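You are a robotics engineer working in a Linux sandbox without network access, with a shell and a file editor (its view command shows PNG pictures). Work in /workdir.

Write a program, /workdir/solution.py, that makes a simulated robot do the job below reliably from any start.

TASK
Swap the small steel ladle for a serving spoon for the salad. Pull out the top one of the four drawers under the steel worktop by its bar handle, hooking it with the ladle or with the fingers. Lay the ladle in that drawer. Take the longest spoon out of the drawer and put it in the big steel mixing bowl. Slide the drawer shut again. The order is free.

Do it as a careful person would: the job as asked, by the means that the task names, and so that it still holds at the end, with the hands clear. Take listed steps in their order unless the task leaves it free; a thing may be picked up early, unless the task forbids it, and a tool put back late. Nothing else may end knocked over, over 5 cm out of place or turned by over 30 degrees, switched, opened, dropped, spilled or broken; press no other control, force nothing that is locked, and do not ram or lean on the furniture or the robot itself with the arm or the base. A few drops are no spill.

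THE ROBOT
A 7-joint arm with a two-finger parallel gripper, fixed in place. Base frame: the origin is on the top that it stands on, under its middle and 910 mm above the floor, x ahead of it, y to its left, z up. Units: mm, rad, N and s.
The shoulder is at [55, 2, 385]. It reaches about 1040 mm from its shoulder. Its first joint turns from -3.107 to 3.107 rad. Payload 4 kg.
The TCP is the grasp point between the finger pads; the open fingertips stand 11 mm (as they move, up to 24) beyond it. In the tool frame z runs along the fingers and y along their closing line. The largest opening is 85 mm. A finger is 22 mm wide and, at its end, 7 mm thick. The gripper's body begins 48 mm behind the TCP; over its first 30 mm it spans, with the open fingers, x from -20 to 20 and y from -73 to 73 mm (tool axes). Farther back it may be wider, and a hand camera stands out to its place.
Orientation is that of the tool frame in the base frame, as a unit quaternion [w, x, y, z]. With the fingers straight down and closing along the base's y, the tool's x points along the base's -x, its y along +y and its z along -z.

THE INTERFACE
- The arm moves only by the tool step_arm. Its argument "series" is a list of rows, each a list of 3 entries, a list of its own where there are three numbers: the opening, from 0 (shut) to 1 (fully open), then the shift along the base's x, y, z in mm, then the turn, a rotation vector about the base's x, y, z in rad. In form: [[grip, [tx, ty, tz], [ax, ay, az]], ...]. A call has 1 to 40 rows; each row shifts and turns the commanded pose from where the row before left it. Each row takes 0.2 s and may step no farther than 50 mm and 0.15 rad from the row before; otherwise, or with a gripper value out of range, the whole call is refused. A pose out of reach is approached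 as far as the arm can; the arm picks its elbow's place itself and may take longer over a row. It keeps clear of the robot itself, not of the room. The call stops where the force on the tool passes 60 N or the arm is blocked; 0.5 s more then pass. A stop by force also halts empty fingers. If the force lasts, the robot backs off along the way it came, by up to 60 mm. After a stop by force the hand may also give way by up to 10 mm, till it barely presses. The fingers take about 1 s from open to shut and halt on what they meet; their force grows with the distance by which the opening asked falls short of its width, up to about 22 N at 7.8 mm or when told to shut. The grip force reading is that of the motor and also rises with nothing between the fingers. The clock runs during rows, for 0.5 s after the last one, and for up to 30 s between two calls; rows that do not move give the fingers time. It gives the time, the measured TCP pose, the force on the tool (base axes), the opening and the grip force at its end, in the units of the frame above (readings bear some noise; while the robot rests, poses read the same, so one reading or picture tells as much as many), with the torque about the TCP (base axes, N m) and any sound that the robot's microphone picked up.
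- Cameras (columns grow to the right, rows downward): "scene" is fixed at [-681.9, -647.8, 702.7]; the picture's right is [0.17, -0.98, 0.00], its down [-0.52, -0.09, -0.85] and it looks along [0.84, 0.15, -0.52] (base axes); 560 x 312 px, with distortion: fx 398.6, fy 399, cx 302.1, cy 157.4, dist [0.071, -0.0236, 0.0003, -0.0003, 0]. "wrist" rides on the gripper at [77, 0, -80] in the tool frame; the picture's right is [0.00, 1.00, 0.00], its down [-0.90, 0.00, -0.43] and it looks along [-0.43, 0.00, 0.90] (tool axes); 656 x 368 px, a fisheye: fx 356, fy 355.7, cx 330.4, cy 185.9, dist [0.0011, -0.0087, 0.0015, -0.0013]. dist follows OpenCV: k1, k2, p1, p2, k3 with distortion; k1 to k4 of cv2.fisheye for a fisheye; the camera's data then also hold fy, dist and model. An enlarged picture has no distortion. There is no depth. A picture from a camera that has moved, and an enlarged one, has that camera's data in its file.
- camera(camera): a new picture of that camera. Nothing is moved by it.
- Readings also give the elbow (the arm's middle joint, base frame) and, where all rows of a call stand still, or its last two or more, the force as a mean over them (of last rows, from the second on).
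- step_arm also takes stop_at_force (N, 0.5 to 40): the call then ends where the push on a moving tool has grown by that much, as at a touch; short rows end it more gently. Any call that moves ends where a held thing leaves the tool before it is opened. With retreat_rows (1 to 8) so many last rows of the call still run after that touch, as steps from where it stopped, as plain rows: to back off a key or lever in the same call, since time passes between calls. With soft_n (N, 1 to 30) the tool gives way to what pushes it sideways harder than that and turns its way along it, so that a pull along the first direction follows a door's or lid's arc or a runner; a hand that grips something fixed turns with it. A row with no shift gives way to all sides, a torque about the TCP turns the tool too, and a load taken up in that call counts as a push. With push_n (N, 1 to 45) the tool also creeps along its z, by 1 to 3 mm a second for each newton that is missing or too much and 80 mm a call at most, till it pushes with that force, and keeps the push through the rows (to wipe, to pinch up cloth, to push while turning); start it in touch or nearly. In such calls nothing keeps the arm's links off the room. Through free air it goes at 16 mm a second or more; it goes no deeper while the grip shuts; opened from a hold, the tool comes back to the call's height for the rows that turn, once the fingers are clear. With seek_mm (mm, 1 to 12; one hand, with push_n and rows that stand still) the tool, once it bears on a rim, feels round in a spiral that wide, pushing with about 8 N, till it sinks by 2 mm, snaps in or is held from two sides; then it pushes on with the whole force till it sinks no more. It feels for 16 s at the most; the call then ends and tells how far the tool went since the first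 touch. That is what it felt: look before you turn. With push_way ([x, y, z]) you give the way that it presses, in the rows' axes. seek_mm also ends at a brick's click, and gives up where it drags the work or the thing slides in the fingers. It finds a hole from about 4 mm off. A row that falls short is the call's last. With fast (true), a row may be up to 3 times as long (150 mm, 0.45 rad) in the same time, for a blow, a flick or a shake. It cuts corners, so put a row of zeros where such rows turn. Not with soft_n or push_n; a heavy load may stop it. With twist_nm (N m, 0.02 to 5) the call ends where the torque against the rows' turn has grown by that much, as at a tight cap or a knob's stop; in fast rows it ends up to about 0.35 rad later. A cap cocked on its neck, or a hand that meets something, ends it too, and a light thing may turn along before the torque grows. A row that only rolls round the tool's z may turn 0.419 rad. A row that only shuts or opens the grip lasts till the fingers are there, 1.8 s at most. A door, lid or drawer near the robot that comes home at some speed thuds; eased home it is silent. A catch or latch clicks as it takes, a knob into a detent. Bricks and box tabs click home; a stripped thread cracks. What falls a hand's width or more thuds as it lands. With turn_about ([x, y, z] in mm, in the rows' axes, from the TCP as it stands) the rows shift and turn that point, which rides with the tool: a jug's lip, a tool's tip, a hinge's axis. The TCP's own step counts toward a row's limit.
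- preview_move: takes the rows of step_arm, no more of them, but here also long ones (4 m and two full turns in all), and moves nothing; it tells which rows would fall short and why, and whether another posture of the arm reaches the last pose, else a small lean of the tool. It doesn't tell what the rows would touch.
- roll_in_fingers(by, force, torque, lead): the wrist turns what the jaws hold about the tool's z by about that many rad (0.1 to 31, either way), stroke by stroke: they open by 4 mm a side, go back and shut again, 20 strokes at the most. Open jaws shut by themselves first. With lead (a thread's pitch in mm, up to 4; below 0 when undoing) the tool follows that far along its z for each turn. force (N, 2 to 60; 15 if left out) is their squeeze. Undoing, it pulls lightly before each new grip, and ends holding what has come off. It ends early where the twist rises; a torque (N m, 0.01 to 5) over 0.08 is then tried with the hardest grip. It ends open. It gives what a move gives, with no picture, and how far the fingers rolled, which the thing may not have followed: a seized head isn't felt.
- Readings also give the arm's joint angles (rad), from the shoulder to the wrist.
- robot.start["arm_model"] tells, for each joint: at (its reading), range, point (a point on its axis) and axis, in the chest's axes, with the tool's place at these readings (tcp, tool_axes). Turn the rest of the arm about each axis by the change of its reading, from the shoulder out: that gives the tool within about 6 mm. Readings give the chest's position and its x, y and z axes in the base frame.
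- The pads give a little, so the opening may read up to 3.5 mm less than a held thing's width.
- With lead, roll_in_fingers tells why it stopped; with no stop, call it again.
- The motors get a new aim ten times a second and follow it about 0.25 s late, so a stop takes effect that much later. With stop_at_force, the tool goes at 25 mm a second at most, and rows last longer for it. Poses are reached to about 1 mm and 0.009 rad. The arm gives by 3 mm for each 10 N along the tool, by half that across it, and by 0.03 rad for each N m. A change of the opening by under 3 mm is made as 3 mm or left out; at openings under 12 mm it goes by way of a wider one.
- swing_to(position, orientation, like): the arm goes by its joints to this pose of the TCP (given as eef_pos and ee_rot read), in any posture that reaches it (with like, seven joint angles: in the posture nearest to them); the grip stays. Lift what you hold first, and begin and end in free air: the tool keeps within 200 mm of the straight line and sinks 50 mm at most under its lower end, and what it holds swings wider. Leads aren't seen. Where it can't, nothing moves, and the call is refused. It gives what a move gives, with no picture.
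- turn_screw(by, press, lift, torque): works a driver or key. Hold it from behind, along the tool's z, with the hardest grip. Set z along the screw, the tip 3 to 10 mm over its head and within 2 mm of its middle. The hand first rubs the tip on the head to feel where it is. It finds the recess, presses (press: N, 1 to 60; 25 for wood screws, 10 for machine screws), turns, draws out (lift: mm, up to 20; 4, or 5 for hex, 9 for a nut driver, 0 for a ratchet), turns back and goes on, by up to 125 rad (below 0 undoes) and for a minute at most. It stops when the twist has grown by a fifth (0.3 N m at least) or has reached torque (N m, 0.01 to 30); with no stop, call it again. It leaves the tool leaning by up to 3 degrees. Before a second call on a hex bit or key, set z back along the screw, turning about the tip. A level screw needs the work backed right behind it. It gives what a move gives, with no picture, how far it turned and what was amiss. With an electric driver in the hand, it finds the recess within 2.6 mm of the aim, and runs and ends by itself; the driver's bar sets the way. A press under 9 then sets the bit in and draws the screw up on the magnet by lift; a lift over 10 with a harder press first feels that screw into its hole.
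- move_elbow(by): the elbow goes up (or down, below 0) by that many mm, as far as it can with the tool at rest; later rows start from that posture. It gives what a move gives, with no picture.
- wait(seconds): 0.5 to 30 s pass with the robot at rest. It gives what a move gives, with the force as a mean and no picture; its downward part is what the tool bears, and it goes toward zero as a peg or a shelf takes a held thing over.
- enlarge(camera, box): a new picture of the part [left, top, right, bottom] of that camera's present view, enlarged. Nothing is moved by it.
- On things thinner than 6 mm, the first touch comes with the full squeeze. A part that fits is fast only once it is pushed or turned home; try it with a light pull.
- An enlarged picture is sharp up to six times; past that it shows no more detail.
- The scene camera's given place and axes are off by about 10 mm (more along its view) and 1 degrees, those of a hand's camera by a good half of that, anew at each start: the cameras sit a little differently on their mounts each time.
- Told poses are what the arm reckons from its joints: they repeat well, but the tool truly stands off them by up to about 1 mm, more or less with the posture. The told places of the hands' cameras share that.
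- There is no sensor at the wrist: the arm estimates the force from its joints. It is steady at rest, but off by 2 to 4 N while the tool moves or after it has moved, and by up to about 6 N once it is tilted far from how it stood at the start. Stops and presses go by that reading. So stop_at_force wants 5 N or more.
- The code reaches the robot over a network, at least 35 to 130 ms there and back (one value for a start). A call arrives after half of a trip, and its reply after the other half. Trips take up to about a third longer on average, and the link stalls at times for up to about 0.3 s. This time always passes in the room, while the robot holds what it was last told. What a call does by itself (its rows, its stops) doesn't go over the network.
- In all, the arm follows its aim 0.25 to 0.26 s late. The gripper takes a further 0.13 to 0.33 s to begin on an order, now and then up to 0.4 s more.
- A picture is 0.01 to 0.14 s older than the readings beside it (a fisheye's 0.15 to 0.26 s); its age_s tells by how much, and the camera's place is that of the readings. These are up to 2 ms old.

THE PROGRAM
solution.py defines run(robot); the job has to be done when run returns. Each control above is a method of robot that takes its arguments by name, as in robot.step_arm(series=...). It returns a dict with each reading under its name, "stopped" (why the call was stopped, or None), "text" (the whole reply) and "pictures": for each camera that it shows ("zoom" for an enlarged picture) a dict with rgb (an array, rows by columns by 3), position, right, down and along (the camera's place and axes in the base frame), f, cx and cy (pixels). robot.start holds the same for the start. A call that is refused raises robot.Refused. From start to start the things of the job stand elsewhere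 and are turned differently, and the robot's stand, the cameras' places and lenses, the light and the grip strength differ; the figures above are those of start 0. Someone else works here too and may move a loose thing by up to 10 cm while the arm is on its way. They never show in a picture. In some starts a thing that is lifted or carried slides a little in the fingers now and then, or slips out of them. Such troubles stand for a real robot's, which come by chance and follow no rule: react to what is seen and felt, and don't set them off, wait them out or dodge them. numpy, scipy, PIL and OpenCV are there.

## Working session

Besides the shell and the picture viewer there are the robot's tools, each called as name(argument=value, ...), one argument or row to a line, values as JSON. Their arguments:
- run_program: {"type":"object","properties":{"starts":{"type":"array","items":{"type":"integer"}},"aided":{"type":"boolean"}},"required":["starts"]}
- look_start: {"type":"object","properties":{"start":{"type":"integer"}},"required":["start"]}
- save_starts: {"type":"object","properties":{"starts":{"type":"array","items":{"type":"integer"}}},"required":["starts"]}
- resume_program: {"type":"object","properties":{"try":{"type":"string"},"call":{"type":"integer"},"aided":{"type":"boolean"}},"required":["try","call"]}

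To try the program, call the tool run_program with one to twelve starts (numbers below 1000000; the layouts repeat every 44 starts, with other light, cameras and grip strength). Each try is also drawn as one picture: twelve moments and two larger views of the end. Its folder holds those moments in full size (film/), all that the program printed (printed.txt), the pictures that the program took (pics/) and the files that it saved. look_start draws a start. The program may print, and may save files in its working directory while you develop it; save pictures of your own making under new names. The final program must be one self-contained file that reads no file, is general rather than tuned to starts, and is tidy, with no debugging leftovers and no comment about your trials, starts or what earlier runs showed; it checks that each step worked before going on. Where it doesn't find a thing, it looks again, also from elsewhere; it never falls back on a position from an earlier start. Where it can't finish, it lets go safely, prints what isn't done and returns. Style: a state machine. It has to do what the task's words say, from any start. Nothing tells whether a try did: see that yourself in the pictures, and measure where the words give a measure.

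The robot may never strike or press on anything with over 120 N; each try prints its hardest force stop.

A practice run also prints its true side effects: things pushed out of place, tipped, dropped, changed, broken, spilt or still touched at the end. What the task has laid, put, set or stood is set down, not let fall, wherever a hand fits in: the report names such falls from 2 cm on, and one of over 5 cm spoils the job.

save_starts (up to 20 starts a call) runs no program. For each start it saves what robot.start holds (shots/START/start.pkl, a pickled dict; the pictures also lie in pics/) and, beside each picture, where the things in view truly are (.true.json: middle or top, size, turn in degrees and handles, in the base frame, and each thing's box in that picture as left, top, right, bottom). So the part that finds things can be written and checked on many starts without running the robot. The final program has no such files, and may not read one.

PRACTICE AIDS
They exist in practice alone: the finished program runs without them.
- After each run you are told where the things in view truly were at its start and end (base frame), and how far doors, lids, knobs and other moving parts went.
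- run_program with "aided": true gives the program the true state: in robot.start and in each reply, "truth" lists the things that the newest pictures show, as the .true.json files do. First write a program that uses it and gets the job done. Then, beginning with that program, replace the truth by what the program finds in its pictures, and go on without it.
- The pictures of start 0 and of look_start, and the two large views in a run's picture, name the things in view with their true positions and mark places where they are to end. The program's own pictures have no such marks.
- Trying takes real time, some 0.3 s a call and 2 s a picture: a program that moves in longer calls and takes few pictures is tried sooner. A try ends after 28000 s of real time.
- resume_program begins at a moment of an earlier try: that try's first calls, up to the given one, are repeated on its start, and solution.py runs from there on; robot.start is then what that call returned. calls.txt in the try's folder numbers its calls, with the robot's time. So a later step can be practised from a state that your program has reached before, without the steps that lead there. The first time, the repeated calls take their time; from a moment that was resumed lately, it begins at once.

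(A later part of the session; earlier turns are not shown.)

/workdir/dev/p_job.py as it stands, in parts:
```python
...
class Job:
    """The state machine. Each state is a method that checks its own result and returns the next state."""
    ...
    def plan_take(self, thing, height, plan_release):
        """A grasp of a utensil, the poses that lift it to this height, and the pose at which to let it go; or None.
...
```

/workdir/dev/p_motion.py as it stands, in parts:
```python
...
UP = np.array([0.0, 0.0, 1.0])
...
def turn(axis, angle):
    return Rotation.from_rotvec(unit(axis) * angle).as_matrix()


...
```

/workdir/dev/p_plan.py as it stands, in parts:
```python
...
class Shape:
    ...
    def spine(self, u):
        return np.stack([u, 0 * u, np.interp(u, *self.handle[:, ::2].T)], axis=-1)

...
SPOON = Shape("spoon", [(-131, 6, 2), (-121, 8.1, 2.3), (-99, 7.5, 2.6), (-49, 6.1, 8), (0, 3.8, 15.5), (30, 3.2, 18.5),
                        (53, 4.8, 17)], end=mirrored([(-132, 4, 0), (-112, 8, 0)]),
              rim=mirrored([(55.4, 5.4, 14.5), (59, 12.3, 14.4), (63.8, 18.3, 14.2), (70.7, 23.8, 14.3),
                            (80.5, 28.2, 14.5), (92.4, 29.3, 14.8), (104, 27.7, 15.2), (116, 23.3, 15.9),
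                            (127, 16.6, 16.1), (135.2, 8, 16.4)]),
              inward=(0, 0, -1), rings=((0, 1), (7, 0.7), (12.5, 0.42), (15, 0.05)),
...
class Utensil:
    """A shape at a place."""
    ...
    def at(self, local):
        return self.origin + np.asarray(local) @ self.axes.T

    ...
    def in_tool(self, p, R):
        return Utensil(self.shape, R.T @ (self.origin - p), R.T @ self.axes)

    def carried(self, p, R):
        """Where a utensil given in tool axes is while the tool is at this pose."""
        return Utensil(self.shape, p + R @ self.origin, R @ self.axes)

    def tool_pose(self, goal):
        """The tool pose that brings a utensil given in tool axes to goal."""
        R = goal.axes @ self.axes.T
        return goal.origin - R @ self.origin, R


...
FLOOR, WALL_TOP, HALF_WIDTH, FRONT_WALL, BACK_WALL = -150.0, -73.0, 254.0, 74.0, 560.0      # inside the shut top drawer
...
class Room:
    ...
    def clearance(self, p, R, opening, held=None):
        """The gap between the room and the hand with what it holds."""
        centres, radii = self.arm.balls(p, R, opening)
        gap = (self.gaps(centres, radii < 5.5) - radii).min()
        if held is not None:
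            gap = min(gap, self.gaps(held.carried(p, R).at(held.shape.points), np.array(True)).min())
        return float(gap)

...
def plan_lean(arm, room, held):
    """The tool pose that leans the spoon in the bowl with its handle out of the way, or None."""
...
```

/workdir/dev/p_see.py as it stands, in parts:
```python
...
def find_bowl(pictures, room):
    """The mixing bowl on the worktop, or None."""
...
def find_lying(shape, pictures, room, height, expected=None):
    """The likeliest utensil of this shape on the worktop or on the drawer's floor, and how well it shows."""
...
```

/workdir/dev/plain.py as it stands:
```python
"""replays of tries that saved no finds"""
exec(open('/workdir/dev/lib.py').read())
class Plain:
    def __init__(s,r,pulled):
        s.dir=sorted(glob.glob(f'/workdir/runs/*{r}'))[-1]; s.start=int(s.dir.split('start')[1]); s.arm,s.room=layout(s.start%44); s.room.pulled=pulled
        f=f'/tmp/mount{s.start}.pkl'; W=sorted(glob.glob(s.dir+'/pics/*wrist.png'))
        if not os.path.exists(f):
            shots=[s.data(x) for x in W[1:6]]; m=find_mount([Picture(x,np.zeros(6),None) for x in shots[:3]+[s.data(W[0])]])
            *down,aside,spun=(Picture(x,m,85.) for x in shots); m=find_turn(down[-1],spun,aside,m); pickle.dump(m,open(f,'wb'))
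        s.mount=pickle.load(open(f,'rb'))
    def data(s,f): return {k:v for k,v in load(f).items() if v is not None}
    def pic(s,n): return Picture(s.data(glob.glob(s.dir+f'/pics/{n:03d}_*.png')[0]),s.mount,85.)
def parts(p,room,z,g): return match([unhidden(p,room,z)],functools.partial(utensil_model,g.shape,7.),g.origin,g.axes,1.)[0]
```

```bash
cd /workdir; export OMP_NUM_THREADS=1; cat > /tmp/a.py <<'E'
exec(open('/workdir/dev/plain.py').read()); exec(open('/workdir/dev/p_job.py').read())
R=Plain('038_start1021',384.); room=R.room; F=room.frame; arm=R.arm; room.bowl=find_bowl([R.pic(87)],room)
pic=R.pic(105); th,q=find_lying(SPOON,[pic],room,FLOOR)
job=Job.__new__(Job); job.arm,job.room,job.fumbles,job.pictures=arm,room,collections.Counter(),[pic]
p,Rr,lift,rel=job.plan_take(th,170,lambda _,held:plan_lean(arm,room,held)); held=th.in_tool(p,Rr)
print('u',(([0,0,12]-held.origin)@held.axes).round(),'held axes',held.axes.round(2).tolist(),'hover',(rel[0]+150*UP).round())
a=np.array([-1.3,0.87,0.01,1.44,-0.29,1.27,1.31]); b=np.array([-1.32,0.73,-0.01,1.84,-0.37,1.42,2.5])
def rolled(h,ang):
    g=h.at(SPOON.spine(12.)); T=turn(h.axes[:,0],ang); return Utensil(SPOON,g+T@(h.origin-g),T@h.axes)
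for s in np.linspace(0,1,9):
    P,Q=arm.tool_pose(a+s*(b-a)); print(round(s,2),P.round(),'tip z',held.carried(P,Q).at(SPOON.points)[:,2].min().round(),[round(room.clearance(P,Q,3,rolled(held,x))) for x in(0,1.2,-1.2)])
for P,w,t in(([253.2,-392.3,174.1],[-0.24,0.967,-0.068,0.059],([268,-392,160],175,65)),([231.0,-198.8,242.6],[-0.329,0.797,0.42,0.282],([244,-183,241],-126,81))):
    Q=Rotation.from_quat([*w[1:],w[0]]).as_matrix()
    for x in(0,1.2,-1.2):
        c=rolled(held,x).carried(np.array(P),Q); print(x,c.at([0,0,10.7]).round(),round(np.degrees(np.arctan2(c.axes[1,0],c.axes[0,0]))),round(np.degrees(np.arccos(c.axes[2,2]))),'true',t)
E
timeout 500 python /tmp/a.py
```

```text
u [12.  0. 18.] held axes [[-0.99, 0.05, 0.13], [0.0, 0.94, -0.34], [-0.14, -0.34, -0.93]] hover [ 226. -194.  243.]
0.0 [ 253. -394.  172.] tip z 138.0 [31, 20, 29]
0.12 [ 249. -369.  178.] tip z 148.0 [27, 16, 19]
0.25 [ 246. -344.  185.] tip z 148.0 [26, 19, 13]
0.38 [ 243. -320.  192.] tip z 148.0 [27, 22, 16]
0.5 [ 240. -295.  201.] tip z 148.0 [29, 25, 21]
0.62 [ 237. -271.  210.] tip z 149.0 [31, 30, 29]
0.75 [ 234. -247.  219.] tip z 150.0 [41, 43, 42]
0.88 [ 231. -223.  230.] tip z 152.0 [59, 59, 60]
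1.0 [ 228. -200.  241.] tip z 154.0 [79, 79, 78]
0 [ 267. -386.  156.] 175 9 true ([268, -392, 160], 175, 65)
1.2 [ 266. -393.  159.] 175 61 true ([268, -392, 160], 175, 65)
-1.2 [ 268. -382.  161.] 175 77 true ([268, -392, 160], 175, 65)
0 [ 242. -179.  237.] -131 39 true ([244, -183, 241], -126, 81)
1.2 [ 245. -184.  240.] -131 72 true ([244, -183, 241], -126, 81)
-1.2 [ 236. -177.  240.] -131 75 true ([244, -183, 241], -126, 81)
```

```bash
cd /workdir; ls dev; wc -l solution.py dev/p_*.py; cat dev/p_plan.py
```

```text
R12
R8
aid1.py
base.py
build.sh
chk.py
collect.py
edit.py
elb.py
ends.py
ev.py
ev2.sh
evl.py
fake.py
final_036.py
final_037.py
grip_test.py
head.txt
kf.py
lib.py
m.png
m1.png
m2.png
m3.png
mc.py
mcs.py
mkresume.py
mont.py
mv.py
overview.py
p_job.py
p_job_v3.py
p_job_v4.py
p_job_v5.py
p_job_v6.py
p_motion.py
p_motion_v3.py
p_motion_v5.py
p_plan.py
p_plan_old.py
p_plan_v2.py
p_plan_v3.py
p_plan_v4.py
p_plan_v5.py
p_plan_v6.py
p_see.py
p_see_v1.py
p_see_v3.py
p_see_v4.py
p_see_v5.py
p_see_v6.py
plain.py
probe.py
probe2.py
rep.py
resume_fetch.py
samples.py
seeit.py
seeit2.py
show.py
slips.py
sp.py
spoons.pkl
spy.py
t1.py
t2.py
t3.py
t_plan.py
t_pull.py
trk.py
truth.py
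vis.py
wrap.py
  1709 solution.py
   500 dev/p_job.py
   431 dev/p_job_v3.py
   474 dev/p_job_v4.py
   483 dev/p_job_v5.py
   495 dev/p_job_v6.py
   273 dev/p_motion.py
   261 dev/p_motion_v3.py
   273 dev/p_motion_v5.py
   453 dev/p_plan.py
   129 dev/p_plan_old.py
   293 dev/p_plan_v2.py
   354 dev/p_plan_v3.py
   407 dev/p_plan_v4.py
   433 dev/p_plan_v5.py
   436 dev/p_plan_v6.py
   486 dev/p_see.py
   390 dev/p_see_v1.py
   415 dev/p_see_v3.py
   445 dev/p_see_v4.py
   455 dev/p_see_v5.py
   472 dev/p_see_v6.py
 10067 total


# ---------------------------------------------------------------- the things and the room

class Shape:
    """A utensil as it lies on its back: u runs towards its head, v across it and z up from the top.

    The handle has rows of u, half width and z. The head is its rim, shrunk by some scale at each depth.
    grips are the u at which to take it and rolls the ways in which it may lie, the likely ones first. It rolls by
    most_roll at the most, and each radian of roll counts by roll_cost against what a picture shows.
    """

    def __init__(self, name, handle, end, rim, inward, rings, grips, rolls, most_roll, roll_cost):
        self.name, self.handle, self.rim, self.inward = name, np.array(handle, float), rim, np.array(inward, float)
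        self.grips, self.rolls, self.most_roll, self.roll_cost = np.array(grips, float), rolls, most_roll, roll_cost
        middle = (rim.min(axis=0) + rim.max(axis=0)) / 2
        self.head = np.vstack([middle + scale * (rim - middle) + depth * self.inward for depth, scale in rings])
        sides = self.sides(np.linspace(*self.handle[[0, -1], 0], 14))
        self.points = np.vstack([*sides, end, self.head[::max(len(rim) // 12, 1)]])
        self.tips = np.array([self.spine(self.handle[0, 0]), middle])

    def half_width(self, u):
        return np.interp(u, *self.handle[:, :2].T)

    def spine(self, u):
        return np.stack([u, 0 * u, np.interp(u, *self.handle[:, ::2].T)], axis=-1)

    def sides(self, u, toward=UP):
        """The handle's two edges as seen from this way; its cross section is an oval, 2.5 mm thick."""
        radii = np.column_stack([0 * u, self.half_width(u), 0 * u + 1.25])
        stretched = radii * [0, toward[2], -toward[1]]
        edge = radii * stretched / (np.linalg.norm(stretched, axis=1, keepdims=True) + 1e-9)
        return [self.spine(u) + side * edge for side in (1, -1)]


def circle(centre, normal, radius):
    angles = np.linspace(0, 2 * np.pi, 49)
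    return centre + radius * np.column_stack([np.cos(angles), np.sin(angles)]) @ axes_from(normal, [1, 0, 0])[:, :2].T


def mirrored(half):
    """The closed curve made of this half and its mirror image."""
    half = np.array(half, float)
    return np.vstack([half, half[::-1] * [1, -1, 1], half[:1]])


LADLE = Shape("ladle", [(-90, 9.4, 27.6), (-50, 6.8, 19.4), (10, 5, 6.4), (36, 4.4, 2.7), (62, 5.2, 1.2)],
              end=mirrored([(-100, 9, 16), (-78, 8, 0)]), rim=circle([73.7, 0, 29.8], [-0.961, 0, 0.276], 28.3),
              inward=(0.961, 0, -0.276), rings=((0, 1), (10, 0.95), (17, 0.87), (22, 0.75), (24.4, 0.62)),
              grips=(-15, -35, -55), rolls=((0,), (0.7, -0.7), (1.4, -1.4, 2.2, -2.2, 3.14)),
              most_roll=np.inf, roll_cost=0.02)
SPOON = Shape("spoon", [(-131, 6, 2), (-121, 8.1, 2.3), (-99, 7.5, 2.6), (-49, 6.1, 8), (0, 3.8, 15.5), (30, 3.2, 18.5),
                        (53, 4.8, 17)], end=mirrored([(-132, 4, 0), (-112, 8, 0)]),
              rim=mirrored([(55.4, 5.4, 14.5), (59, 12.3, 14.4), (63.8, 18.3, 14.2), (70.7, 23.8, 14.3),
                            (80.5, 28.2, 14.5), (92.4, 29.3, 14.8), (104, 27.7, 15.2), (116, 23.3, 15.9),
                            (127, 16.6, 16.1), (135.2, 8, 16.4)]),
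              inward=(0, 0, -1), rings=((0, 1), (7, 0.7), (12.5, 0.42), (15, 0.05)),
              grips=(12, -28, 28, -8, -48, -68), rolls=((0,), (0.28, -0.28)), most_roll=0.38, roll_cost=0.1)


class Utensil:
    """A shape at a place."""

    def __init__(self, shape, origin, axes):
        self.shape, self.origin, self.axes = shape, np.asarray(origin, float), axes

    @classmethod
    def lying(cls, shape, place, bearing, roll=0.0):
        """At rest on a level top, the middle of its handle over this place and its head towards this bearing."""
        rolled = turn([1, 0, 0], roll)
        points = shape.points @ rolled.T
        a, b = (part[part[:, 2].argmin()] for part in (points[points[:, 0] < 0], points[points[:, 0] > 0]))
        axes = turn(UP, bearing) @ turn([0, 1, 0], np.arctan2(b[2] - a[2], b[0] - a[0])) @ rolled
        return cls(shape, place - axes @ shape.spine(0.0) * [1, 1, 0] - (shape.points @ axes[2]).min() * UP, axes)

    def at(self, local):
        return self.origin + np.asarray(local) @ self.axes.T

    def ends(self):
        """The end of the handle and the middle of the head."""
        return self.at(self.shape.tips)

    def rest(self):
        """The place, bearing and roll of a lying utensil."""
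        place = np.append(self.at(self.shape.spine(0.0))[:2], self.at(self.shape.points)[:, 2].min())
        return place, np.arctan2(self.axes[1, 0], self.axes[0, 0]), np.arctan2(*self.axes[2, 1:])

    def ground(self):
        """The height of the top that a lying utensil is on: the drawer's floor or the worktop."""
        return FLOOR if self.origin[2] < FLOOR / 2 else 0.0

    def in_tool(self, p, R):
        return Utensil(self.shape, R.T @ (self.origin - p), R.T @ self.axes)

    def carried(self, p, R):
        """Where a utensil given in tool axes is while the tool is at this pose."""
        return Utensil(self.shape, p + R @ self.origin, R @ self.axes)

    def tool_pose(self, goal):
        """The tool pose that brings a utensil given in tool axes to goal."""
        R = goal.axes @ self.axes.T
        return goal.origin - R @ self.origin, R


class Bowl:
    """The mixing bowl: the middle of its foot, and its axes, since it may stand a little tilted on something."""

    def __init__(self, place, tilt=(0.0, 0.0)):
        self.foot = np.array([place[0], place[1], 40 * np.hypot(*tilt)])
        self.axes = Rotation.from_rotvec([*tilt, 0]).as_matrix()
        self.top = self.foot + BOWL_HEIGHT * self.axes[:, 2]

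    def holding(self, thing, bearing):
        """A thing given in the bowl's axes, turned round in the bowl to this bearing."""
        return thing.carried(self.foot, self.axes @ turn(UP, bearing))


BOWL_RADIUS, BOWL_HEIGHT = 129.0, 125.0
BOWL_PROFILE = np.array([(0, 4), (55, 4), (80, 20), (100, 45), (114, 80), (123, 122), (130, 124)], float)
FLOOR, WALL_TOP, HALF_WIDTH, FRONT_WALL, BACK_WALL = -150.0, -73.0, 254.0, 74.0, 560.0      # inside the shut top drawer
BAR_HEIGHT, DRAWER_PITCH = -113.0, 144.0
EDGE = 18.0                 # the worktop's edge, behind the shut drawer's bar
SHUT, UNLATCHED, FULL_PULL = 6.0, 120.0, 472.0      # how far the drawer is out
COLUMN_RADIUS = 65.0        # the arm's own foot
HANDLE_OPENING = 32.0
PICK_OPENING = 36.0
CLOSING_STEPS = (PICK_OPENING, 27.0, 20.0)
HOVER = 130.0


class Room:
    """What is known of the furniture and the things, and how clear of it all the hand is."""

    def __init__(self, arm):
        self.arm = arm
        self.frame = None           # its origin lies over the middle of the shut drawer's handle
        self.pulled = 0.0
        self.bowl = None
        self.ladle = None
        self.spoon_in_bowl = None
        self.first_floor_map = None     # the drawer's floor before the ladle was first lifted

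    def drawer_floor(self):
        """Two opposite corners of the drawer's floor."""
        return np.array([(-HALF_WIDTH, FRONT_WALL - self.pulled), (HALF_WIDTH, BACK_WALL - self.pulled)])

    def boxes(self):
        """Worktop, cabinets under and over it, the drawer's front and walls, and other things on the top."""
        out = self.pulled
        return [((-2000, EDGE, -40), (2000, 900, 0)),
                ((-2000, 40, -900), (-HALF_WIDTH, 900, -40)),
                ((HALF_WIDTH, 40, -900), (2000, 900, -40)),
                ((-290, 40, -900), (290, 900, -160)),
                ((-290, 55, -62), (290, 900, -40)),
                ((-2000, 430, 580), (2000, 900, 1300)),
                ((-290, 40 - out, -190), (290, 59 - out, -43)),
                ((-270, 40 - out, -190), (270, FRONT_WALL - out, WALL_TOP)),
                ((-270, 40 - out, -190), (-HALF_WIDTH, 40, WALL_TOP)),
                ((HALF_WIDTH, 40 - out, -190), (270, 40, WALL_TOP)),
                ((-270, BACK_WALL - out, -190), (270, 900, WALL_TOP)),
                ((-2000, -20, 0), (2000, 900, 135)) if self.bowl is None else ((-2000, 400, 0), (2000, 900, 320))]

    def gaps(self, points, resting):
        """The distance of each point from the room; resting points may touch what things lie on."""
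        local = self.frame.local(points)
        gaps = [box_distance(local, low, high) for low, high in self.boxes()]
        gaps[0] = np.where(resting & (local[:, 1] > EDGE) & (local[:, 2] > -10), np.inf, gaps[0])
        gaps.append(np.where(resting | (local[:, 1] < 40 - self.pulled), np.inf, local[:, 2] - FLOOR))
        gaps.append(segment_distance(points, self.arm.shoulder * [1, 1, 0], self.arm.shoulder) - COLUMN_RADIUS)
        if self.bowl is not None:
            x, y, z = ((points - self.bowl.foot) @ self.bowl.axes).T
            section = np.column_stack([np.hypot(x, y), z])
            gaps += [segment_distance(section, a, b) for a, b in zip(BOWL_PROFILE, BOWL_PROFILE[1:])]
        if self.spoon_in_bowl is not None:
            gaps.append(segment_distance(points, *self.spoon_in_bowl.ends()) - 15)
        return np.min(gaps, axis=0)

    def clearance(self, p, R, opening, held=None):
        """The gap between the room and the hand with what it holds."""
        centres, radii = self.arm.balls(p, R, opening)
        gap = (self.gaps(centres, radii < 5.5) - radii).min()
        if held is not None:
            gap = min(gap, self.gaps(held.carried(p, R).at(held.shape.points), np.array(True)).min())
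        return float(gap)

    def headroom(self, p, R, opening, held=None):
        """The height of the hand and what it holds over the worktop, where other things may stand."""
        centres, radii = hand_balls(p, R, opening)
        points = centres - radii[:, None] * UP
        if held is not None:
            points = np.vstack([points, held.carried(p, R).at(held.shape.points)])
        local = self.frame.local(points)
        return local[local[:, 1] > EDGE, 2].min(initial=np.inf)


# ---------------------------------------------------------------- planning

class HandleMoves:
    """Tool poses at the drawer's bar. slope turns the tool about the bar, lean tips it along the bar."""

    def __init__(self, arm, room):
        self.arm, self.room = arm, room
        self.side = np.sign(np.dot(room.frame.origin - arm.shoulder, room.frame.x))

    def way(self, lean, slope):
        frame = self.room.frame
        return frame.x * self.side * np.sin(lean) + (frame.y * np.sin(slope) - UP * np.cos(slope)) * np.cos(lean)

    def bar(self, offset, pulled):
        return self.room.frame.at(-offset * self.side, -pulled, BAR_HEIGHT)

    def pinch(self, lean, slope, pulled):
        """The bar between the pads, the upper finger behind it."""
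        z = self.way(lean, slope)
        return self.bar(25, pulled) - 8 * z, axes_from(z, self.room.frame.x * self.side)

    def hook(self, pulled, gap=0.0):
        """The shut fingers between the bar and the drawer's front."""
        R = axes_from(self.way(0.45, np.interp(pulled, (140, 240), (0.3, 0.05))), -self.room.frame.y)
        return self.bar(52, pulled) - (17 + gap) * R[:, 0] - 11 * R[:, 2], R

    def push(self, lean, pulled, gap=0.0):
        """The shut fingers against the bar's outer side."""
        R = axes_from(self.way(lean, np.interp(pulled, (120, 320), (0.45, 0.0))), -self.room.frame.y)
        return self.bar(78, pulled) + (17 + gap) * R[:, 0] - 8 * R[:, 2], R

    def pinch_angles(self, pulled):
        """The most upright pinch that clears the worktop and stays in reach up to pulled."""
        for lean, slope in itertools.product(np.radians(np.arange(25, 56, 5)), np.radians(np.arange(40, 76, 2.5))):
            p, R = self.pinch(lean, slope, self.room.pulled)
            if (self.room.clearance(p, R, HANDLE_OPENING) > 6
                    and self.arm.reaches((p - 100 * R[:, 2], R), (p, R), self.pinch(lean, slope, pulled))):
                return lean, slope
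        raise Trouble("the drawer's handle is out of reach")

    def push_lean(self, pulled):
        """The most upright push that is in reach from a drawer this far out till it is shut, or None."""
        return next((lean for lean in (0.35, 0.52, 0.7) if self.arm.reaches(
            *(self.push(lean, out, gap=9) for out in np.linspace(pulled, -20, 8)), spare=4)), None)

    def longest_pull(self):
        """How far the drawer can be drawn out and still be pushed back."""
        return next(pulled for pulled in np.arange(FULL_PULL, -1, -4)
                    if pulled == 0 or self.arm.reaches(self.hook(pulled), spare=4) and self.push_lean(pulled + 3))


def grasps(arm, room, thing, grips, spare):
    """Grasps across a handle with the fingertips spare mm over the top that it lies on.

    grips are pairs of a place on the handle and its cost. Cheap, upright and roomy grasps come first.
    """
    shape, (place, bearing, _), options, tight = thing.shape, thing.rest(), [], []
    way = heading(bearing)
    for pitch, roll, camera_side in itertools.product(np.arange(-44, 45, 4), np.arange(-44, 45, 4), (1, -1)):
        R = axes_from(turn(way, np.radians(roll)) @ turn(np.cross(UP, way), np.radians(pitch)) @ -UP, way * camera_side)
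        cost = (abs(pitch) + 2.2 * abs(roll) + (shape is SPOON and camera_side == 1) * 40
                - 4 * np.dot(R[:, 0], level(place)))
        options += [(cost + more, u, R) for u, more in grips]
    for _, u, R in sorted(options, key=lambda option: option[0]):
        p = thing.at(shape.spine(u)) - 12 * R[:, 2]
        if not arm.reaches((p, R)):
            continue
        lowest = min(lowest_point(p, R, opening) for opening in (CLOSING_STEPS[-1], 8))
        p = p + R[:, 2] * (place[2] + spare - lowest) / R[2, 2]
        deepest = max(np.dot(thing.at(side[0]) - p, R[:, 2]) for side in shape.sides(np.array([u])))
        if (deepest < tip_reach(8) - 4.5 and room.clearance(p, R, PICK_OPENING) > 4
                and arm.reaches((p - HOVER * R[:, 2], R), (p, R), (p + 50 * UP, R))):
            gap = min(room.clearance(p - back * R[:, 2], R, PICK_OPENING) for back in (0, 40, 80, HOVER))
            if gap > 8:
                yield p, R
            elif gap > 4:
                tight.append((p, R))
    yield from tight


def plan_lift(arm, room, held, p, R, height):
    """Tool poses that raise a held thing from where it lay, drawing it from under the worktop or the bowl first."""
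    def clear(poses, gap):
        return all(room.clearance(*pose, 12, held) > gap for pose in between(poses, 15))

    frame, start = room.frame, min(room.clearance(p, R, 12, held), 8) - 1
    slanting = ((p + 35 * UP - out * frame.y, R) for out in (0, 15, 30))
    loose = next((pose for pose in slanting if clear([(p, R), pose], start)), None)
    if loose is None:
        return None
    for out, aside, tip in sorted(itertools.product(np.arange(-20, 221, 20), (0, -30, 30, -70, 70), (0, 0.25, -0.25)),
                                  key=lambda option: abs(option[0]) + 2 * abs(option[1]) + 200 * abs(option[2])):
        free = (loose[0] + 100 * abs(tip) * UP - out * frame.y + aside * frame.x, turn(frame.x, tip) @ R)
        if room.clearance(*free, 12, held) > 10:
            top = (arm.raised(*free, height), free[1])
            if (top[0] is not None and arm.reaches((p, R), free, top, spare=4)
                    and clear([top, free], 10) and clear([free, loose], start)):
                return [loose, free, top]
    return None


@functools.lru_cache(maxsize=None)
def leaning_spoon(lean, roll, skew=0.0):
    """The spoon in a bowl at the origin: its handle just over the rim at +x, its head just over the inner wall."""
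    axes = turn(UP, np.pi + skew) @ turn([0, 1, 0], lean) @ turn([1, 0, 0], roll)
    origins = [BOWL_RADIUS - 4, 0, BOWL_HEIGHT + 4] - SPOON.spine(np.arange(-125.0, 20)) @ axes.T
    x, y, z = np.moveaxis(origins[:, None] + SPOON.head @ axes.T, -1, 0)
    return Utensil(SPOON, origins[np.argmax(np.all(z > np.interp(np.hypot(x, y), *BOWL_PROFILE.T) + 2, axis=1))], axes)


def plan_lean(arm, room, held):
    """The tool pose that leans the spoon in the bowl with its handle out of the way, or None."""
    options, bearings = [], np.arange(0, 2 * np.pi, 0.175)
    for lean, roll, bearing in itertools.product((0.67, 0.78), (0, 0.17, -0.17, 0.35, -0.35), bearings):
        goal = room.bowl.holding(leaning_spoon(lean, roll), bearing)
        p, R = held.tool_pose(goal)
        joints, end = arm.posture(p, R, spare=4), goal.ends()[0]
        depth = room.frame.local(end)[1]
        if joints is None or depth > 370 or np.hypot(*(end - arm.shoulder)[:2]) < 140:
            continue
        near_ladle = 0 if room.ladle is None else max(260 - np.hypot(*(end - room.ladle.origin)[:2]), 0)
        strain = (0.5 * abs(joints[4]) + 2 * max(abs(joints[6]) - 2, 0) + max(0.8 - joints[3], 0)
                  + 3 * max(0.6 - joints[5], 0))
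        options.append((12 * lean + 4 * abs(roll) + strain + (max(EDGE + 100 - depth, 0) + near_ladle) / 60, p, R))
    for _, p, R in sorted(options, key=lambda option: option[0]):
        if (arm.reaches((p + 160 * UP, R), (p, R), (p - 110 * R[:, 2], R), spare=4)
                and all(room.clearance(p - back * R[:, 2], R, 30) > 10 for back in (0, 50, 110))):
            return p, R
    return None


def plan_lay(arm, room, thing, held, floor_map):
    """The tool pose that lays a thing, turned as little as can be, on a roomy part of the drawer's floor; or None."""
    frame, options, (_, bearing_now, roll_now) = room.frame, [], thing.rest()
    fingers = (grid((-11, 12, 22), (-25, 26, 50), (15, 16)) - held.origin) @ held.axes
    places = grid((-230, 231, 10), (FRONT_WALL + 16 - room.pulled, EDGE - 20, 10), (FLOOR, FLOOR + 1))
    places = frame.origin + places @ frame.axes.T
    for bearing, more_roll in itertools.product(np.arctan2(frame.x[1], frame.x[0]) + np.radians(np.arange(0, 360, 15)),
                                                (0, 0.25, -0.25, 0.5, -0.5)):
        lying = Utensil.lying(held.shape, np.zeros(3), bearing, roll_now + more_roll)
        p, R = held.tool_pose(lying)
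        drop = max(2 - lowest_point(p, R, PICK_OPENING), 0)
        footprint = lying.at(np.vstack([held.shape.points, fingers]))
        gaps = floor_map.gap(frame.local(places[:, None] + footprint)[..., :2]).min(axis=1)
        cost = 3 * np.arccos(np.cos(bearing - bearing_now)) + 30 * abs(more_roll) + drop
        options += [(cost - min(gaps[i], 40) - gaps[i] / 10, places[i] + p + drop * UP, R)
                    for i in np.flatnonzero((gaps > 4) & (drop < 10) & arm.spans(places + p, R))]
    for _, p, R in sorted(options, key=lambda option: option[0]):
        above = list(between([(p, R), (p + (130 - p[2]) * UP, R)], 25))
        if (arm.reaches((p - 120 * R[:, 2], R), (p, R), *above)
                and all(room.clearance(p - back * R[:, 2], R, opening) > 10
                        for back, opening in ((120, FULL_OPENING), (110, FULL_OPENING), (60, PICK_OPENING)))
                and all(room.clearance(*pose, PICK_OPENING, held) > 10 for pose in above)):
            return p, R
    return None


# A way to draw a thing along: the tool's pose and opening at the thing, its shift from there, and its way off.
Drag = collections.namedtuple("Drag", "p R opening shift away")


def plan_fetch(arm, room, thing):
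    """The longest drag towards the robot of a thing on the worktop, with its head between the fingers; or None."""
    head, handle = thing.at(thing.shape.head), thing.at(thing.shape.spine(np.arange(-80.0, 50, 5)))
    middle = (head.min(axis=0) + head.max(axis=0)) / 2
    way = level(arm.shoulder - middle)
    if np.ptp(head @ np.cross(UP, way)) > 68:
        return None
    for length, lean, back in itertools.product((100, 70, 45, 25), np.arange(0, 1, 0.04), (6, 14)):
        R = axes_from(-UP * np.cos(lean) - way * np.sin(lean), -way)
        p = middle - back * R[:, 2]
        poses = [(p + up * UP + along * way, R) for along in (0, length) for up in (0, 90)]
        centres, radii = hand_balls(p, R, FULL_OPENING)
        if (arm.reaches(*poses, spare=4) and lowest_point(p, R, 30) > 1.5
                and np.min(np.linalg.norm(centres - handle[:, None], axis=2) - radii) > 6
                and all(room.clearance(*pose, FULL_OPENING, thing.in_tool(p, R)) > 8 for pose in poses)):
            return Drag(p, R, FULL_OPENING, length * way, 90 * UP)
    return None


def plan_draw(arm, room, thing):
    """A drag lengthwise out from under the worktop, with the handle between the fingers; or None."""
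    way = heading(thing.rest()[1])
    outward = -np.dot(way, room.frame.y)
    if abs(outward) < 0.7 or room.frame.local(thing.ends())[:, 1].max() < EDGE:
        return None
    shift = 70 * np.sign(outward) * way + 2 * UP
    for p, R in itertools.islice(grasps(arm, room, thing, [(u, abs(u - 12) / 4) for u in thing.shape.grips], 3.5), 40):
        poses = [(p + shift - back * R[:, 2], R) for back in (0, 40, 80, HOVER)]
        if (arm.reaches((p, R), *poses) and room.clearance(*poses[0], 12, thing.in_tool(p, R)) > 4
                and all(room.clearance(*pose, 28) > 4 for pose in poses)):
            return Drag(p, R, 28.0, shift, -HOVER * R[:, 2])
    return None


def plan_rake(arm, room, thing):
    """A drag into the open part of the drawer, with the shut fingertips behind the handle or in the head; or None."""
    frame, shape, options, (place, bearing, _) = room.frame, thing.shape, [], thing.rest()
    local = frame.local(place)[:2]
    to_open = frame.axes[:, :2] @ (np.clip(local, (-120, FRONT_WALL + 100 - room.pulled), (120, -80)) - local)
    way = heading(bearing + np.pi / 2)
    if abs(np.dot(way, to_open)) < 10:
        return None
    way *= np.sign(np.dot(way, to_open))
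    spots = [(abs(u) / 60 + (24 - behind) / 4, thing.at(shape.spine(u)), behind)
             for u in np.linspace(12, shape.handle[0, 0] + 15, 4) for behind in (24, 16)]
    if np.dot(thing.axes[2], shape.inward) < -0.7:
        spots.append((0.3, thing.ends()[1], 0))
    for back, aside, spin in grid((0, 1.3, 0.2), (-0.9, 1, 0.3), (0, 6.2, np.pi / 12)):
        z = unit(aside * np.cross(UP, way) - back * way - UP)
        R = turn(z, spin) @ axes_from(z, way)
        options += [(cost + back + abs(aside), spot - behind * np.hypot(1, back) * way, R)
                    for cost, spot, behind in spots]
    for _, spot, R in sorted(options, key=lambda option: option[0]):
        p = spot + R[:, 2] * (max(spot[2] - 10, FLOOR + 1.5) - lowest_point(spot, R, 0)) / R[2, 2]
        poses = [(end - back * R[:, 2], R) for end in (p, p + 45 * way) for back in (0, 40, 80, HOVER)]
        centres, radii = hand_balls(p, R, 0)
        if (np.all((centres[:, 2] - radii)[radii > 6.5] > FLOOR + 24) and arm.reaches(*poses)
                and all(room.clearance(*pose, 0) > 7 for pose in poses)):
            return Drag(p, R, 0.0, 45 * way, -HOVER * R[:, 2])
    return None


def plan_view(arm, room, target, distance, way=-UP):
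    """A tool pose from which the hand camera looks at target as nearly this way as it can."""
    out, options = level(target - arm.shoulder), []
    for lean, spin in itertools.product((0, 0.2, -0.2, 0.4, -0.4, 0.65, 0.9, 1.2), np.radians(np.arange(0, 360, 20))):
        along = unit(unit(way) + lean * out)
        p, R = camera_pose(target - distance * along, along, turn(along, spin) @ axes_from(along, UP + out)[:, 0])
        joints = arm.posture(p, R)
        if joints is not None:
            options.append((8 * abs(lean) + 0.6 * abs(joints[4]) + 0.25 * abs(joints[6] - arm.joints[6])
                            + 2 * max(0.7 - joints[5], 0), p, R))
    for _, p, R in sorted(options, key=lambda option: option[0]):
        if room.clearance(p, R, FULL_OPENING) > 30 and room.headroom(p, R, FULL_OPENING) > 90:
            return p, R
    return None


def plan_route(arm, room, p, R, held=None):
    """Where to rise to, and where to come down from, on the lowest clear way to a pose; or None."""
    def margins(poses):
        return np.min([(room.clearance(*pose, arm.opening, held), room.headroom(*pose, arm.opening, held))
                       for pose in poses], axis=0)

    if not arm.reaches((p, R), spare=2):
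        return None
    ends, routes = [(arm.p, arm.R), (p, R)], []
    for height in (-np.inf, 60, 130, 200, 270, 340, 410):
        start, goal = (arm.raised(*end, height) for end in ends)
        if start is None or goal is None:
            continue
        first = arm.posture(start, arm.R, spare=4) if start[2] > arm.p[2] else arm.joints
        across = [arm.tool_pose(joints) for joints in np.linspace(first, arm.posture(goal, R, spare=2), 16)[1:]]
        routes.append((margins(between([ends[0], (start, arm.R), *across, ends[1]], 25)), (start, goal)))
        if np.all(routes[-1][0] > np.minimum(margins(ends) - 3, (25, 90))):
            return routes[-1][1]
    return next((route for margin, route in routes if np.all(margin > np.minimum(margins(ends) - 3, (10, 60)))), None)
```

```bash
cd /workdir; cat dev/p_motion.py
```

```text
import collections
import contextlib
import copy
import enum
import functools
import itertools

import cv2
import numpy as np
from scipy import ndimage, optimize
from scipy.spatial.transform import Rotation

UP = np.array([0.0, 0.0, 1.0])
FULL_OPENING = 85.0
EMPTY = 0.8                 # shut fingers that read less than this hold nothing
JOINT_AXES = (UP, (0, 1, 0), -UP, (0, 1, 0), -UP, (0, 1, 0), -UP)
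CAMERA_PLACE = np.array([77.0, 0.0, -80.2])
CAMERA_AXES = np.array([[0.0, -0.9025, -0.4307], [1.0, 0.0, 0.0], [0.0, -0.4307, 0.9025]])


class Trouble(Exception):
    """A step did not work."""


class OutOfReach(Trouble):
    """The arm cannot get to a pose."""


# ---------------------------------------------------------------- geometry

def unit(v):
    v = np.asarray(v, float)
    return v / np.linalg.norm(v)


def level(v):
    """The horizontal unit vector under v."""
    return unit([v[0], v[1], 0.0])


def heading(angle):
    return np.array([np.cos(angle), np.sin(angle), 0.0])


def turn(axis, angle):
    return Rotation.from_rotvec(unit(axis) * angle).as_matrix()


def axes_from(z, x):
    """Right-handed axes with this z, and with x as near as it can be to the given one."""
    z = unit(z)
    x = unit(x - z * np.dot(x, z))
    return np.column_stack([x, np.cross(z, x), z])


def camera_pose(eye, along, top):
    """The tool pose in which the hand camera at eye looks that way over the fingers, its picture's top to top."""
    along = unit(along)
    down = unit(along * np.dot(top, along) - top)
    R = np.column_stack([np.cross(down, along), down, along]) @ turn([1, 0, 0], -0.13) @ CAMERA_AXES.T
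    return eye - R @ CAMERA_PLACE, R


def between(poses, step):
    """Poses about step mm apart on the straight moves from each of the poses to the next."""
    for (p0, R0), (p, R) in zip(poses, poses[1:]):
        spin = Rotation.from_matrix(R @ R0.T).as_rotvec()
        count = int(max(np.linalg.norm(p - p0), 150 * np.linalg.norm(spin)) / step) + 1
        for share in np.arange(1, count + 1) / count:
            yield p0 + share * (p - p0), Rotation.from_rotvec(share * spin).as_matrix() @ R0


def grid(*ranges):
    """All combinations of values from these ranges, as rows."""
    return np.stack(np.meshgrid(*(np.arange(*r) for r in ranges), indexing="ij"), axis=-1).reshape(-1, len(ranges))


class Frame:
    """The counter's frame: x to the right along its edge, y into it, z up."""

    def __init__(self, origin, inward):
        self.origin = np.array([origin[0], origin[1], 0.0])
        self.y = level(inward)
        self.x = np.cross(self.y, UP)
        self.axes = np.column_stack([self.x, self.y, UP])

    def at(self, x, y, z):
        return self.origin + self.axes @ np.array([x, y, z], float)

    def local(self, points):
        return (np.asarray(points, float) - self.origin) @ self.axes


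# ---------------------------------------------------------------- the hand's shape

def tip_reach(opening):
    """How far the fingertips stand beyond the TCP."""
    return 24.0 - 13.0 * (opening / FULL_OPENING) ** 2


def hand_balls(p, R, opening):
    """Centres and radii of balls that outline fingers, gripper, camera and wrist."""
    half, tip = opening / 2, tip_reach(opening)
    share = opening / FULL_OPENING
    mirrored = [(7.5, half + 3.5, tip - 3.5, 3.5), (7, half + 5, tip - 20, 5), (13, half + 8, tip - 45, 6),
                (6, half + 25, tip - 51, 7), (4, half / 2 + 41, -47 - 17 * share, 7),
                (4, 56 + 6 * share, -64 - 23 * share, 7), (0, 20, -65, 19)]
    balls = [(sx * x, sy * y, z, r) for x, y, z, r in mirrored for sx in (-1, 1) for sy in (-1, 1)]
    balls += [(36 * np.cos(a), 36 * np.sin(a), -87, 6) for a in np.arange(12) * np.pi / 6]
    balls += [(x, y, z, 7) for x in (-46, 89) for y in (-10, 10) for z in (-88, -110)]
    balls += [(65, 0, z, 15) for z in (-96, -130, -175)]
    balls += [(0, 0, z, r) for z, r in ((-122, 42), (-165, 44), (-210, 46), (-260, 48), (-310, 52))]
    balls = np.array(balls, float)
    return p + balls[:, :3] @ R.T, balls[:, 3]


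def lowest_point(p, R, opening):
    centres, radii = hand_balls(p, R, opening)
    return (centres[:, 2] - radii).min()


def box_distance(points, low, high):
    beyond = np.maximum(np.asarray(low) - points, points - np.asarray(high))
    return np.linalg.norm(np.maximum(beyond, 0), axis=1) + np.minimum(beyond.max(axis=1), 0)


def segment_distance(points, a, b):
    share = np.clip((points - a) @ (b - a) / np.dot(b - a, b - a), 0, 1)
    return np.linalg.norm(points - a - share[:, None] * (b - a), axis=1)


# ---------------------------------------------------------------- the arm

class Arm:
    """Moves the tool and keeps the newest readings."""

    def __init__(self, robot):
        self.robot = robot
        model = robot.start["arm_model"]
        points = np.array(model["point"])
        self.shoulder = np.array([*points[0, :2], points[1, 2]]) + robot.start["chest position"]
        self.upper = np.linalg.norm(points[3] - points[1])
        self.fore = np.linalg.norm(points[5] - points[3])
        self.hand = np.linalg.norm(np.array(model["tcp"]) - points[5])
        self.limits = np.array(model["range"])
        self.grip = min(robot.start["opening"] / FULL_OPENING, 1.0)
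        self.held = None        # the utensil between the fingers, in tool axes
        self.note(robot.start)

    def note(self, reply):
        w, x, y, z = reply["ee_rot"]
        self.p = np.array(reply["eef_pos"], float)
        self.R = Rotation.from_quat([x, y, z, w]).as_matrix()
        self.joints = np.array(reply["joint angles"])
        self.opening = reply["opening"]
        self.stopped = reply["stopped"]
        self.clicked = "heard: click" in reply["text"]
        if self.held is not None and self.opening < EMPTY:
            name, self.held = self.held.shape.name, None
            raise Trouble(f"the {name} has left the fingers")

    def spans(self, places, R, spare=10.0):
        """Whether the wrist is neither too far nor too near with the tool at each of these places."""
        wrists = places - self.hand * R[:, 2] - self.shoulder
        distances = np.linalg.norm(wrists, axis=-1)
        return (distances > 290) & (distances < self.upper + self.fore - spare) & (np.hypot(*wrists.T[:2]) > 150)

    def posture(self, p, R, spare=10.0):
        """Joint angles that reach the pose with the elbow up, or None."""
        if not self.spans(p, R, spare):
            return None
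        wrist = p - self.hand * R[:, 2] - self.shoulder
        distance = np.linalg.norm(wrist)
        bend = np.arccos((distance ** 2 - self.upper ** 2 - self.fore ** 2) / (2 * self.upper * self.fore))
        swing = np.arctan2(wrist[1], wrist[0])
        lean = (np.arctan2(np.hypot(*wrist[:2]), wrist[2])
                - np.arctan2(self.fore * np.sin(bend), self.upper + self.fore * np.cos(bend)))
        rest = (turn(UP, swing) @ turn([0, 1, 0], lean + bend)).T @ R @ np.diag([-1.0, -1.0, 1.0])
        joints = np.array([swing, lean, 0.0, bend, -np.arctan2(rest[1, 2], rest[0, 2]),
                           np.arccos(np.clip(rest[2, 2], -1, 1)), -np.arctan2(rest[2, 1], -rest[2, 0])])
        within = np.all(joints > self.limits[:, 0] + 0.1) and np.all(joints < self.limits[:, 1] - 0.1)
        return joints if within and joints[5] > 0.25 and abs(joints[4]) < 2.4 and abs(joints[6]) < 2.65 else None

    def reaches(self, *poses, spare=10.0):
        """Whether all these poses can be reached one after another without the wrist unwinding."""
        postures = [self.posture(p, R, spare) for p, R in poses]
        return (all(q is not None for q in postures)
                and all(np.abs(a - b).max() < 1.5 for a, b in zip(postures, postures[1:])))

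    def raised(self, p, R, height):
        """The point over p at this height or more, drawn in towards the robot as far as the reach demands; or None."""
        if p[2] >= height:
            return p
        points = (p + (height - p[2]) * UP - back * level(p - self.shoulder) for back in range(0, 201, 25))
        return next((point for point in points if self.reaches((point, R), spare=5)), None)

    def balls(self, p, R, opening):
        """Centres and radii of balls that outline the hand and, with the elbow up, the forearm."""
        centres, radii = hand_balls(p, R, opening)
        wrist = p - self.hand * R[:, 2]
        distance, way = np.linalg.norm(wrist - self.shoulder), unit(wrist - self.shoulder)
        along = min((distance ** 2 + self.upper ** 2 - self.fore ** 2) / (2 * distance), self.upper)
        elbow = self.shoulder + along * way + np.sqrt(max(self.upper ** 2 - along ** 2, 0)) * axes_from(way, UP)[:, 0]
        shares = np.linspace(0.15, 1, 6)
        return np.vstack([centres, wrist + np.outer(shares, elbow - wrist)]), np.append(radii, 50 + 20 * shares)

    def tool_pose(self, joints):
        p, R = self.shoulder, np.eye(3)
        for axis, angle, length in zip(JOINT_AXES, joints, (0, self.upper, 0, self.fore, 0, self.hand, 0)):
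            R = R @ turn(axis, angle)
            p = p + length * R[:, 2]
        return p, R @ np.diag([-1.0, -1.0, 1.0])

    def follow(self, poses, step=40.0, start=None, **options):
        """Goes through the poses on straight lines; True if nothing stopped it.

        A tool under load stands off its commanded pose: start then gives that pose.
        """
        rows, (p0, R0) = [], start or (self.p, self.R)
        for p, R in poses:
            shift, spin = p - p0, Rotation.from_matrix(R @ R0.T).as_rotvec()
            count = int(max(np.linalg.norm(shift) / step, np.linalg.norm(spin) / min(0.13, step / 200))) + 1
            rows += [[self.grip, (shift / count).tolist(), (spin / count).tolist()]] * count
            p0, R0 = p, R
        rows += [[self.grip, [0, 0, 0], [0, 0, 0]]] * 2
        for first in range(0, len(rows), 40):
            self.note(self.robot.step_arm(series=rows[first:first + 40], **options))
            if self.stopped:
                return False
        return True

    def miss(self, p, R):
        """How far the tool is off a pose, with a turn counted at 100 mm a radian."""
        return np.linalg.norm(self.p - p) + 100 * Rotation.from_matrix(R @ self.R.T).magnitude()

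    def check_free(self):
        if self.stopped:
            raise Trouble("the arm met something on its way")

    def line(self, p, R=None, step=40.0):
        """A straight move through free air."""
        R = self.R if R is None else R
        for allowed in (3, 6):
            if self.miss(p, R) > allowed:
                self.follow([(p, R)], step)
                self.check_free()
        if self.miss(p, R) > 6:
            raise OutOfReach("the arm fell short of its aim")

    def travel(self, p, R):
        """A move through free air; a long one goes by the joints, since on a straight line the elbow may swing out."""
        goal = self.posture(p, R, spare=2.0)
        if goal is None:
            raise OutOfReach("a pose is out of reach")
        change = np.abs(goal - self.joints)
        if change.max() > 0.3:
            for joints in np.linspace(self.joints, goal, 2 + int(max(change[:6].max() / 0.7, change[6] / 1.3)))[1:]:
                self.swing(joints)
        self.line(p, R)

    def swing(self, joints):
        p, R = self.tool_pose(joints)
        x, y, z, w = Rotation.from_matrix(R).as_quat()
        try:
            self.note(self.robot.swing_to(position=p.tolist(), orientation=[w, x, y, z], like=joints.tolist()))
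        except self.robot.Refused:
            self.follow([(p, R)])
        self.check_free()

    def set_opening(self, opening):
        self.grip = float(np.clip(opening / FULL_OPENING, 0, 1))
        self.note(self.robot.step_arm(series=[[self.grip, [0, 0, 0], [0, 0, 0]]]))
        return self.opening
```

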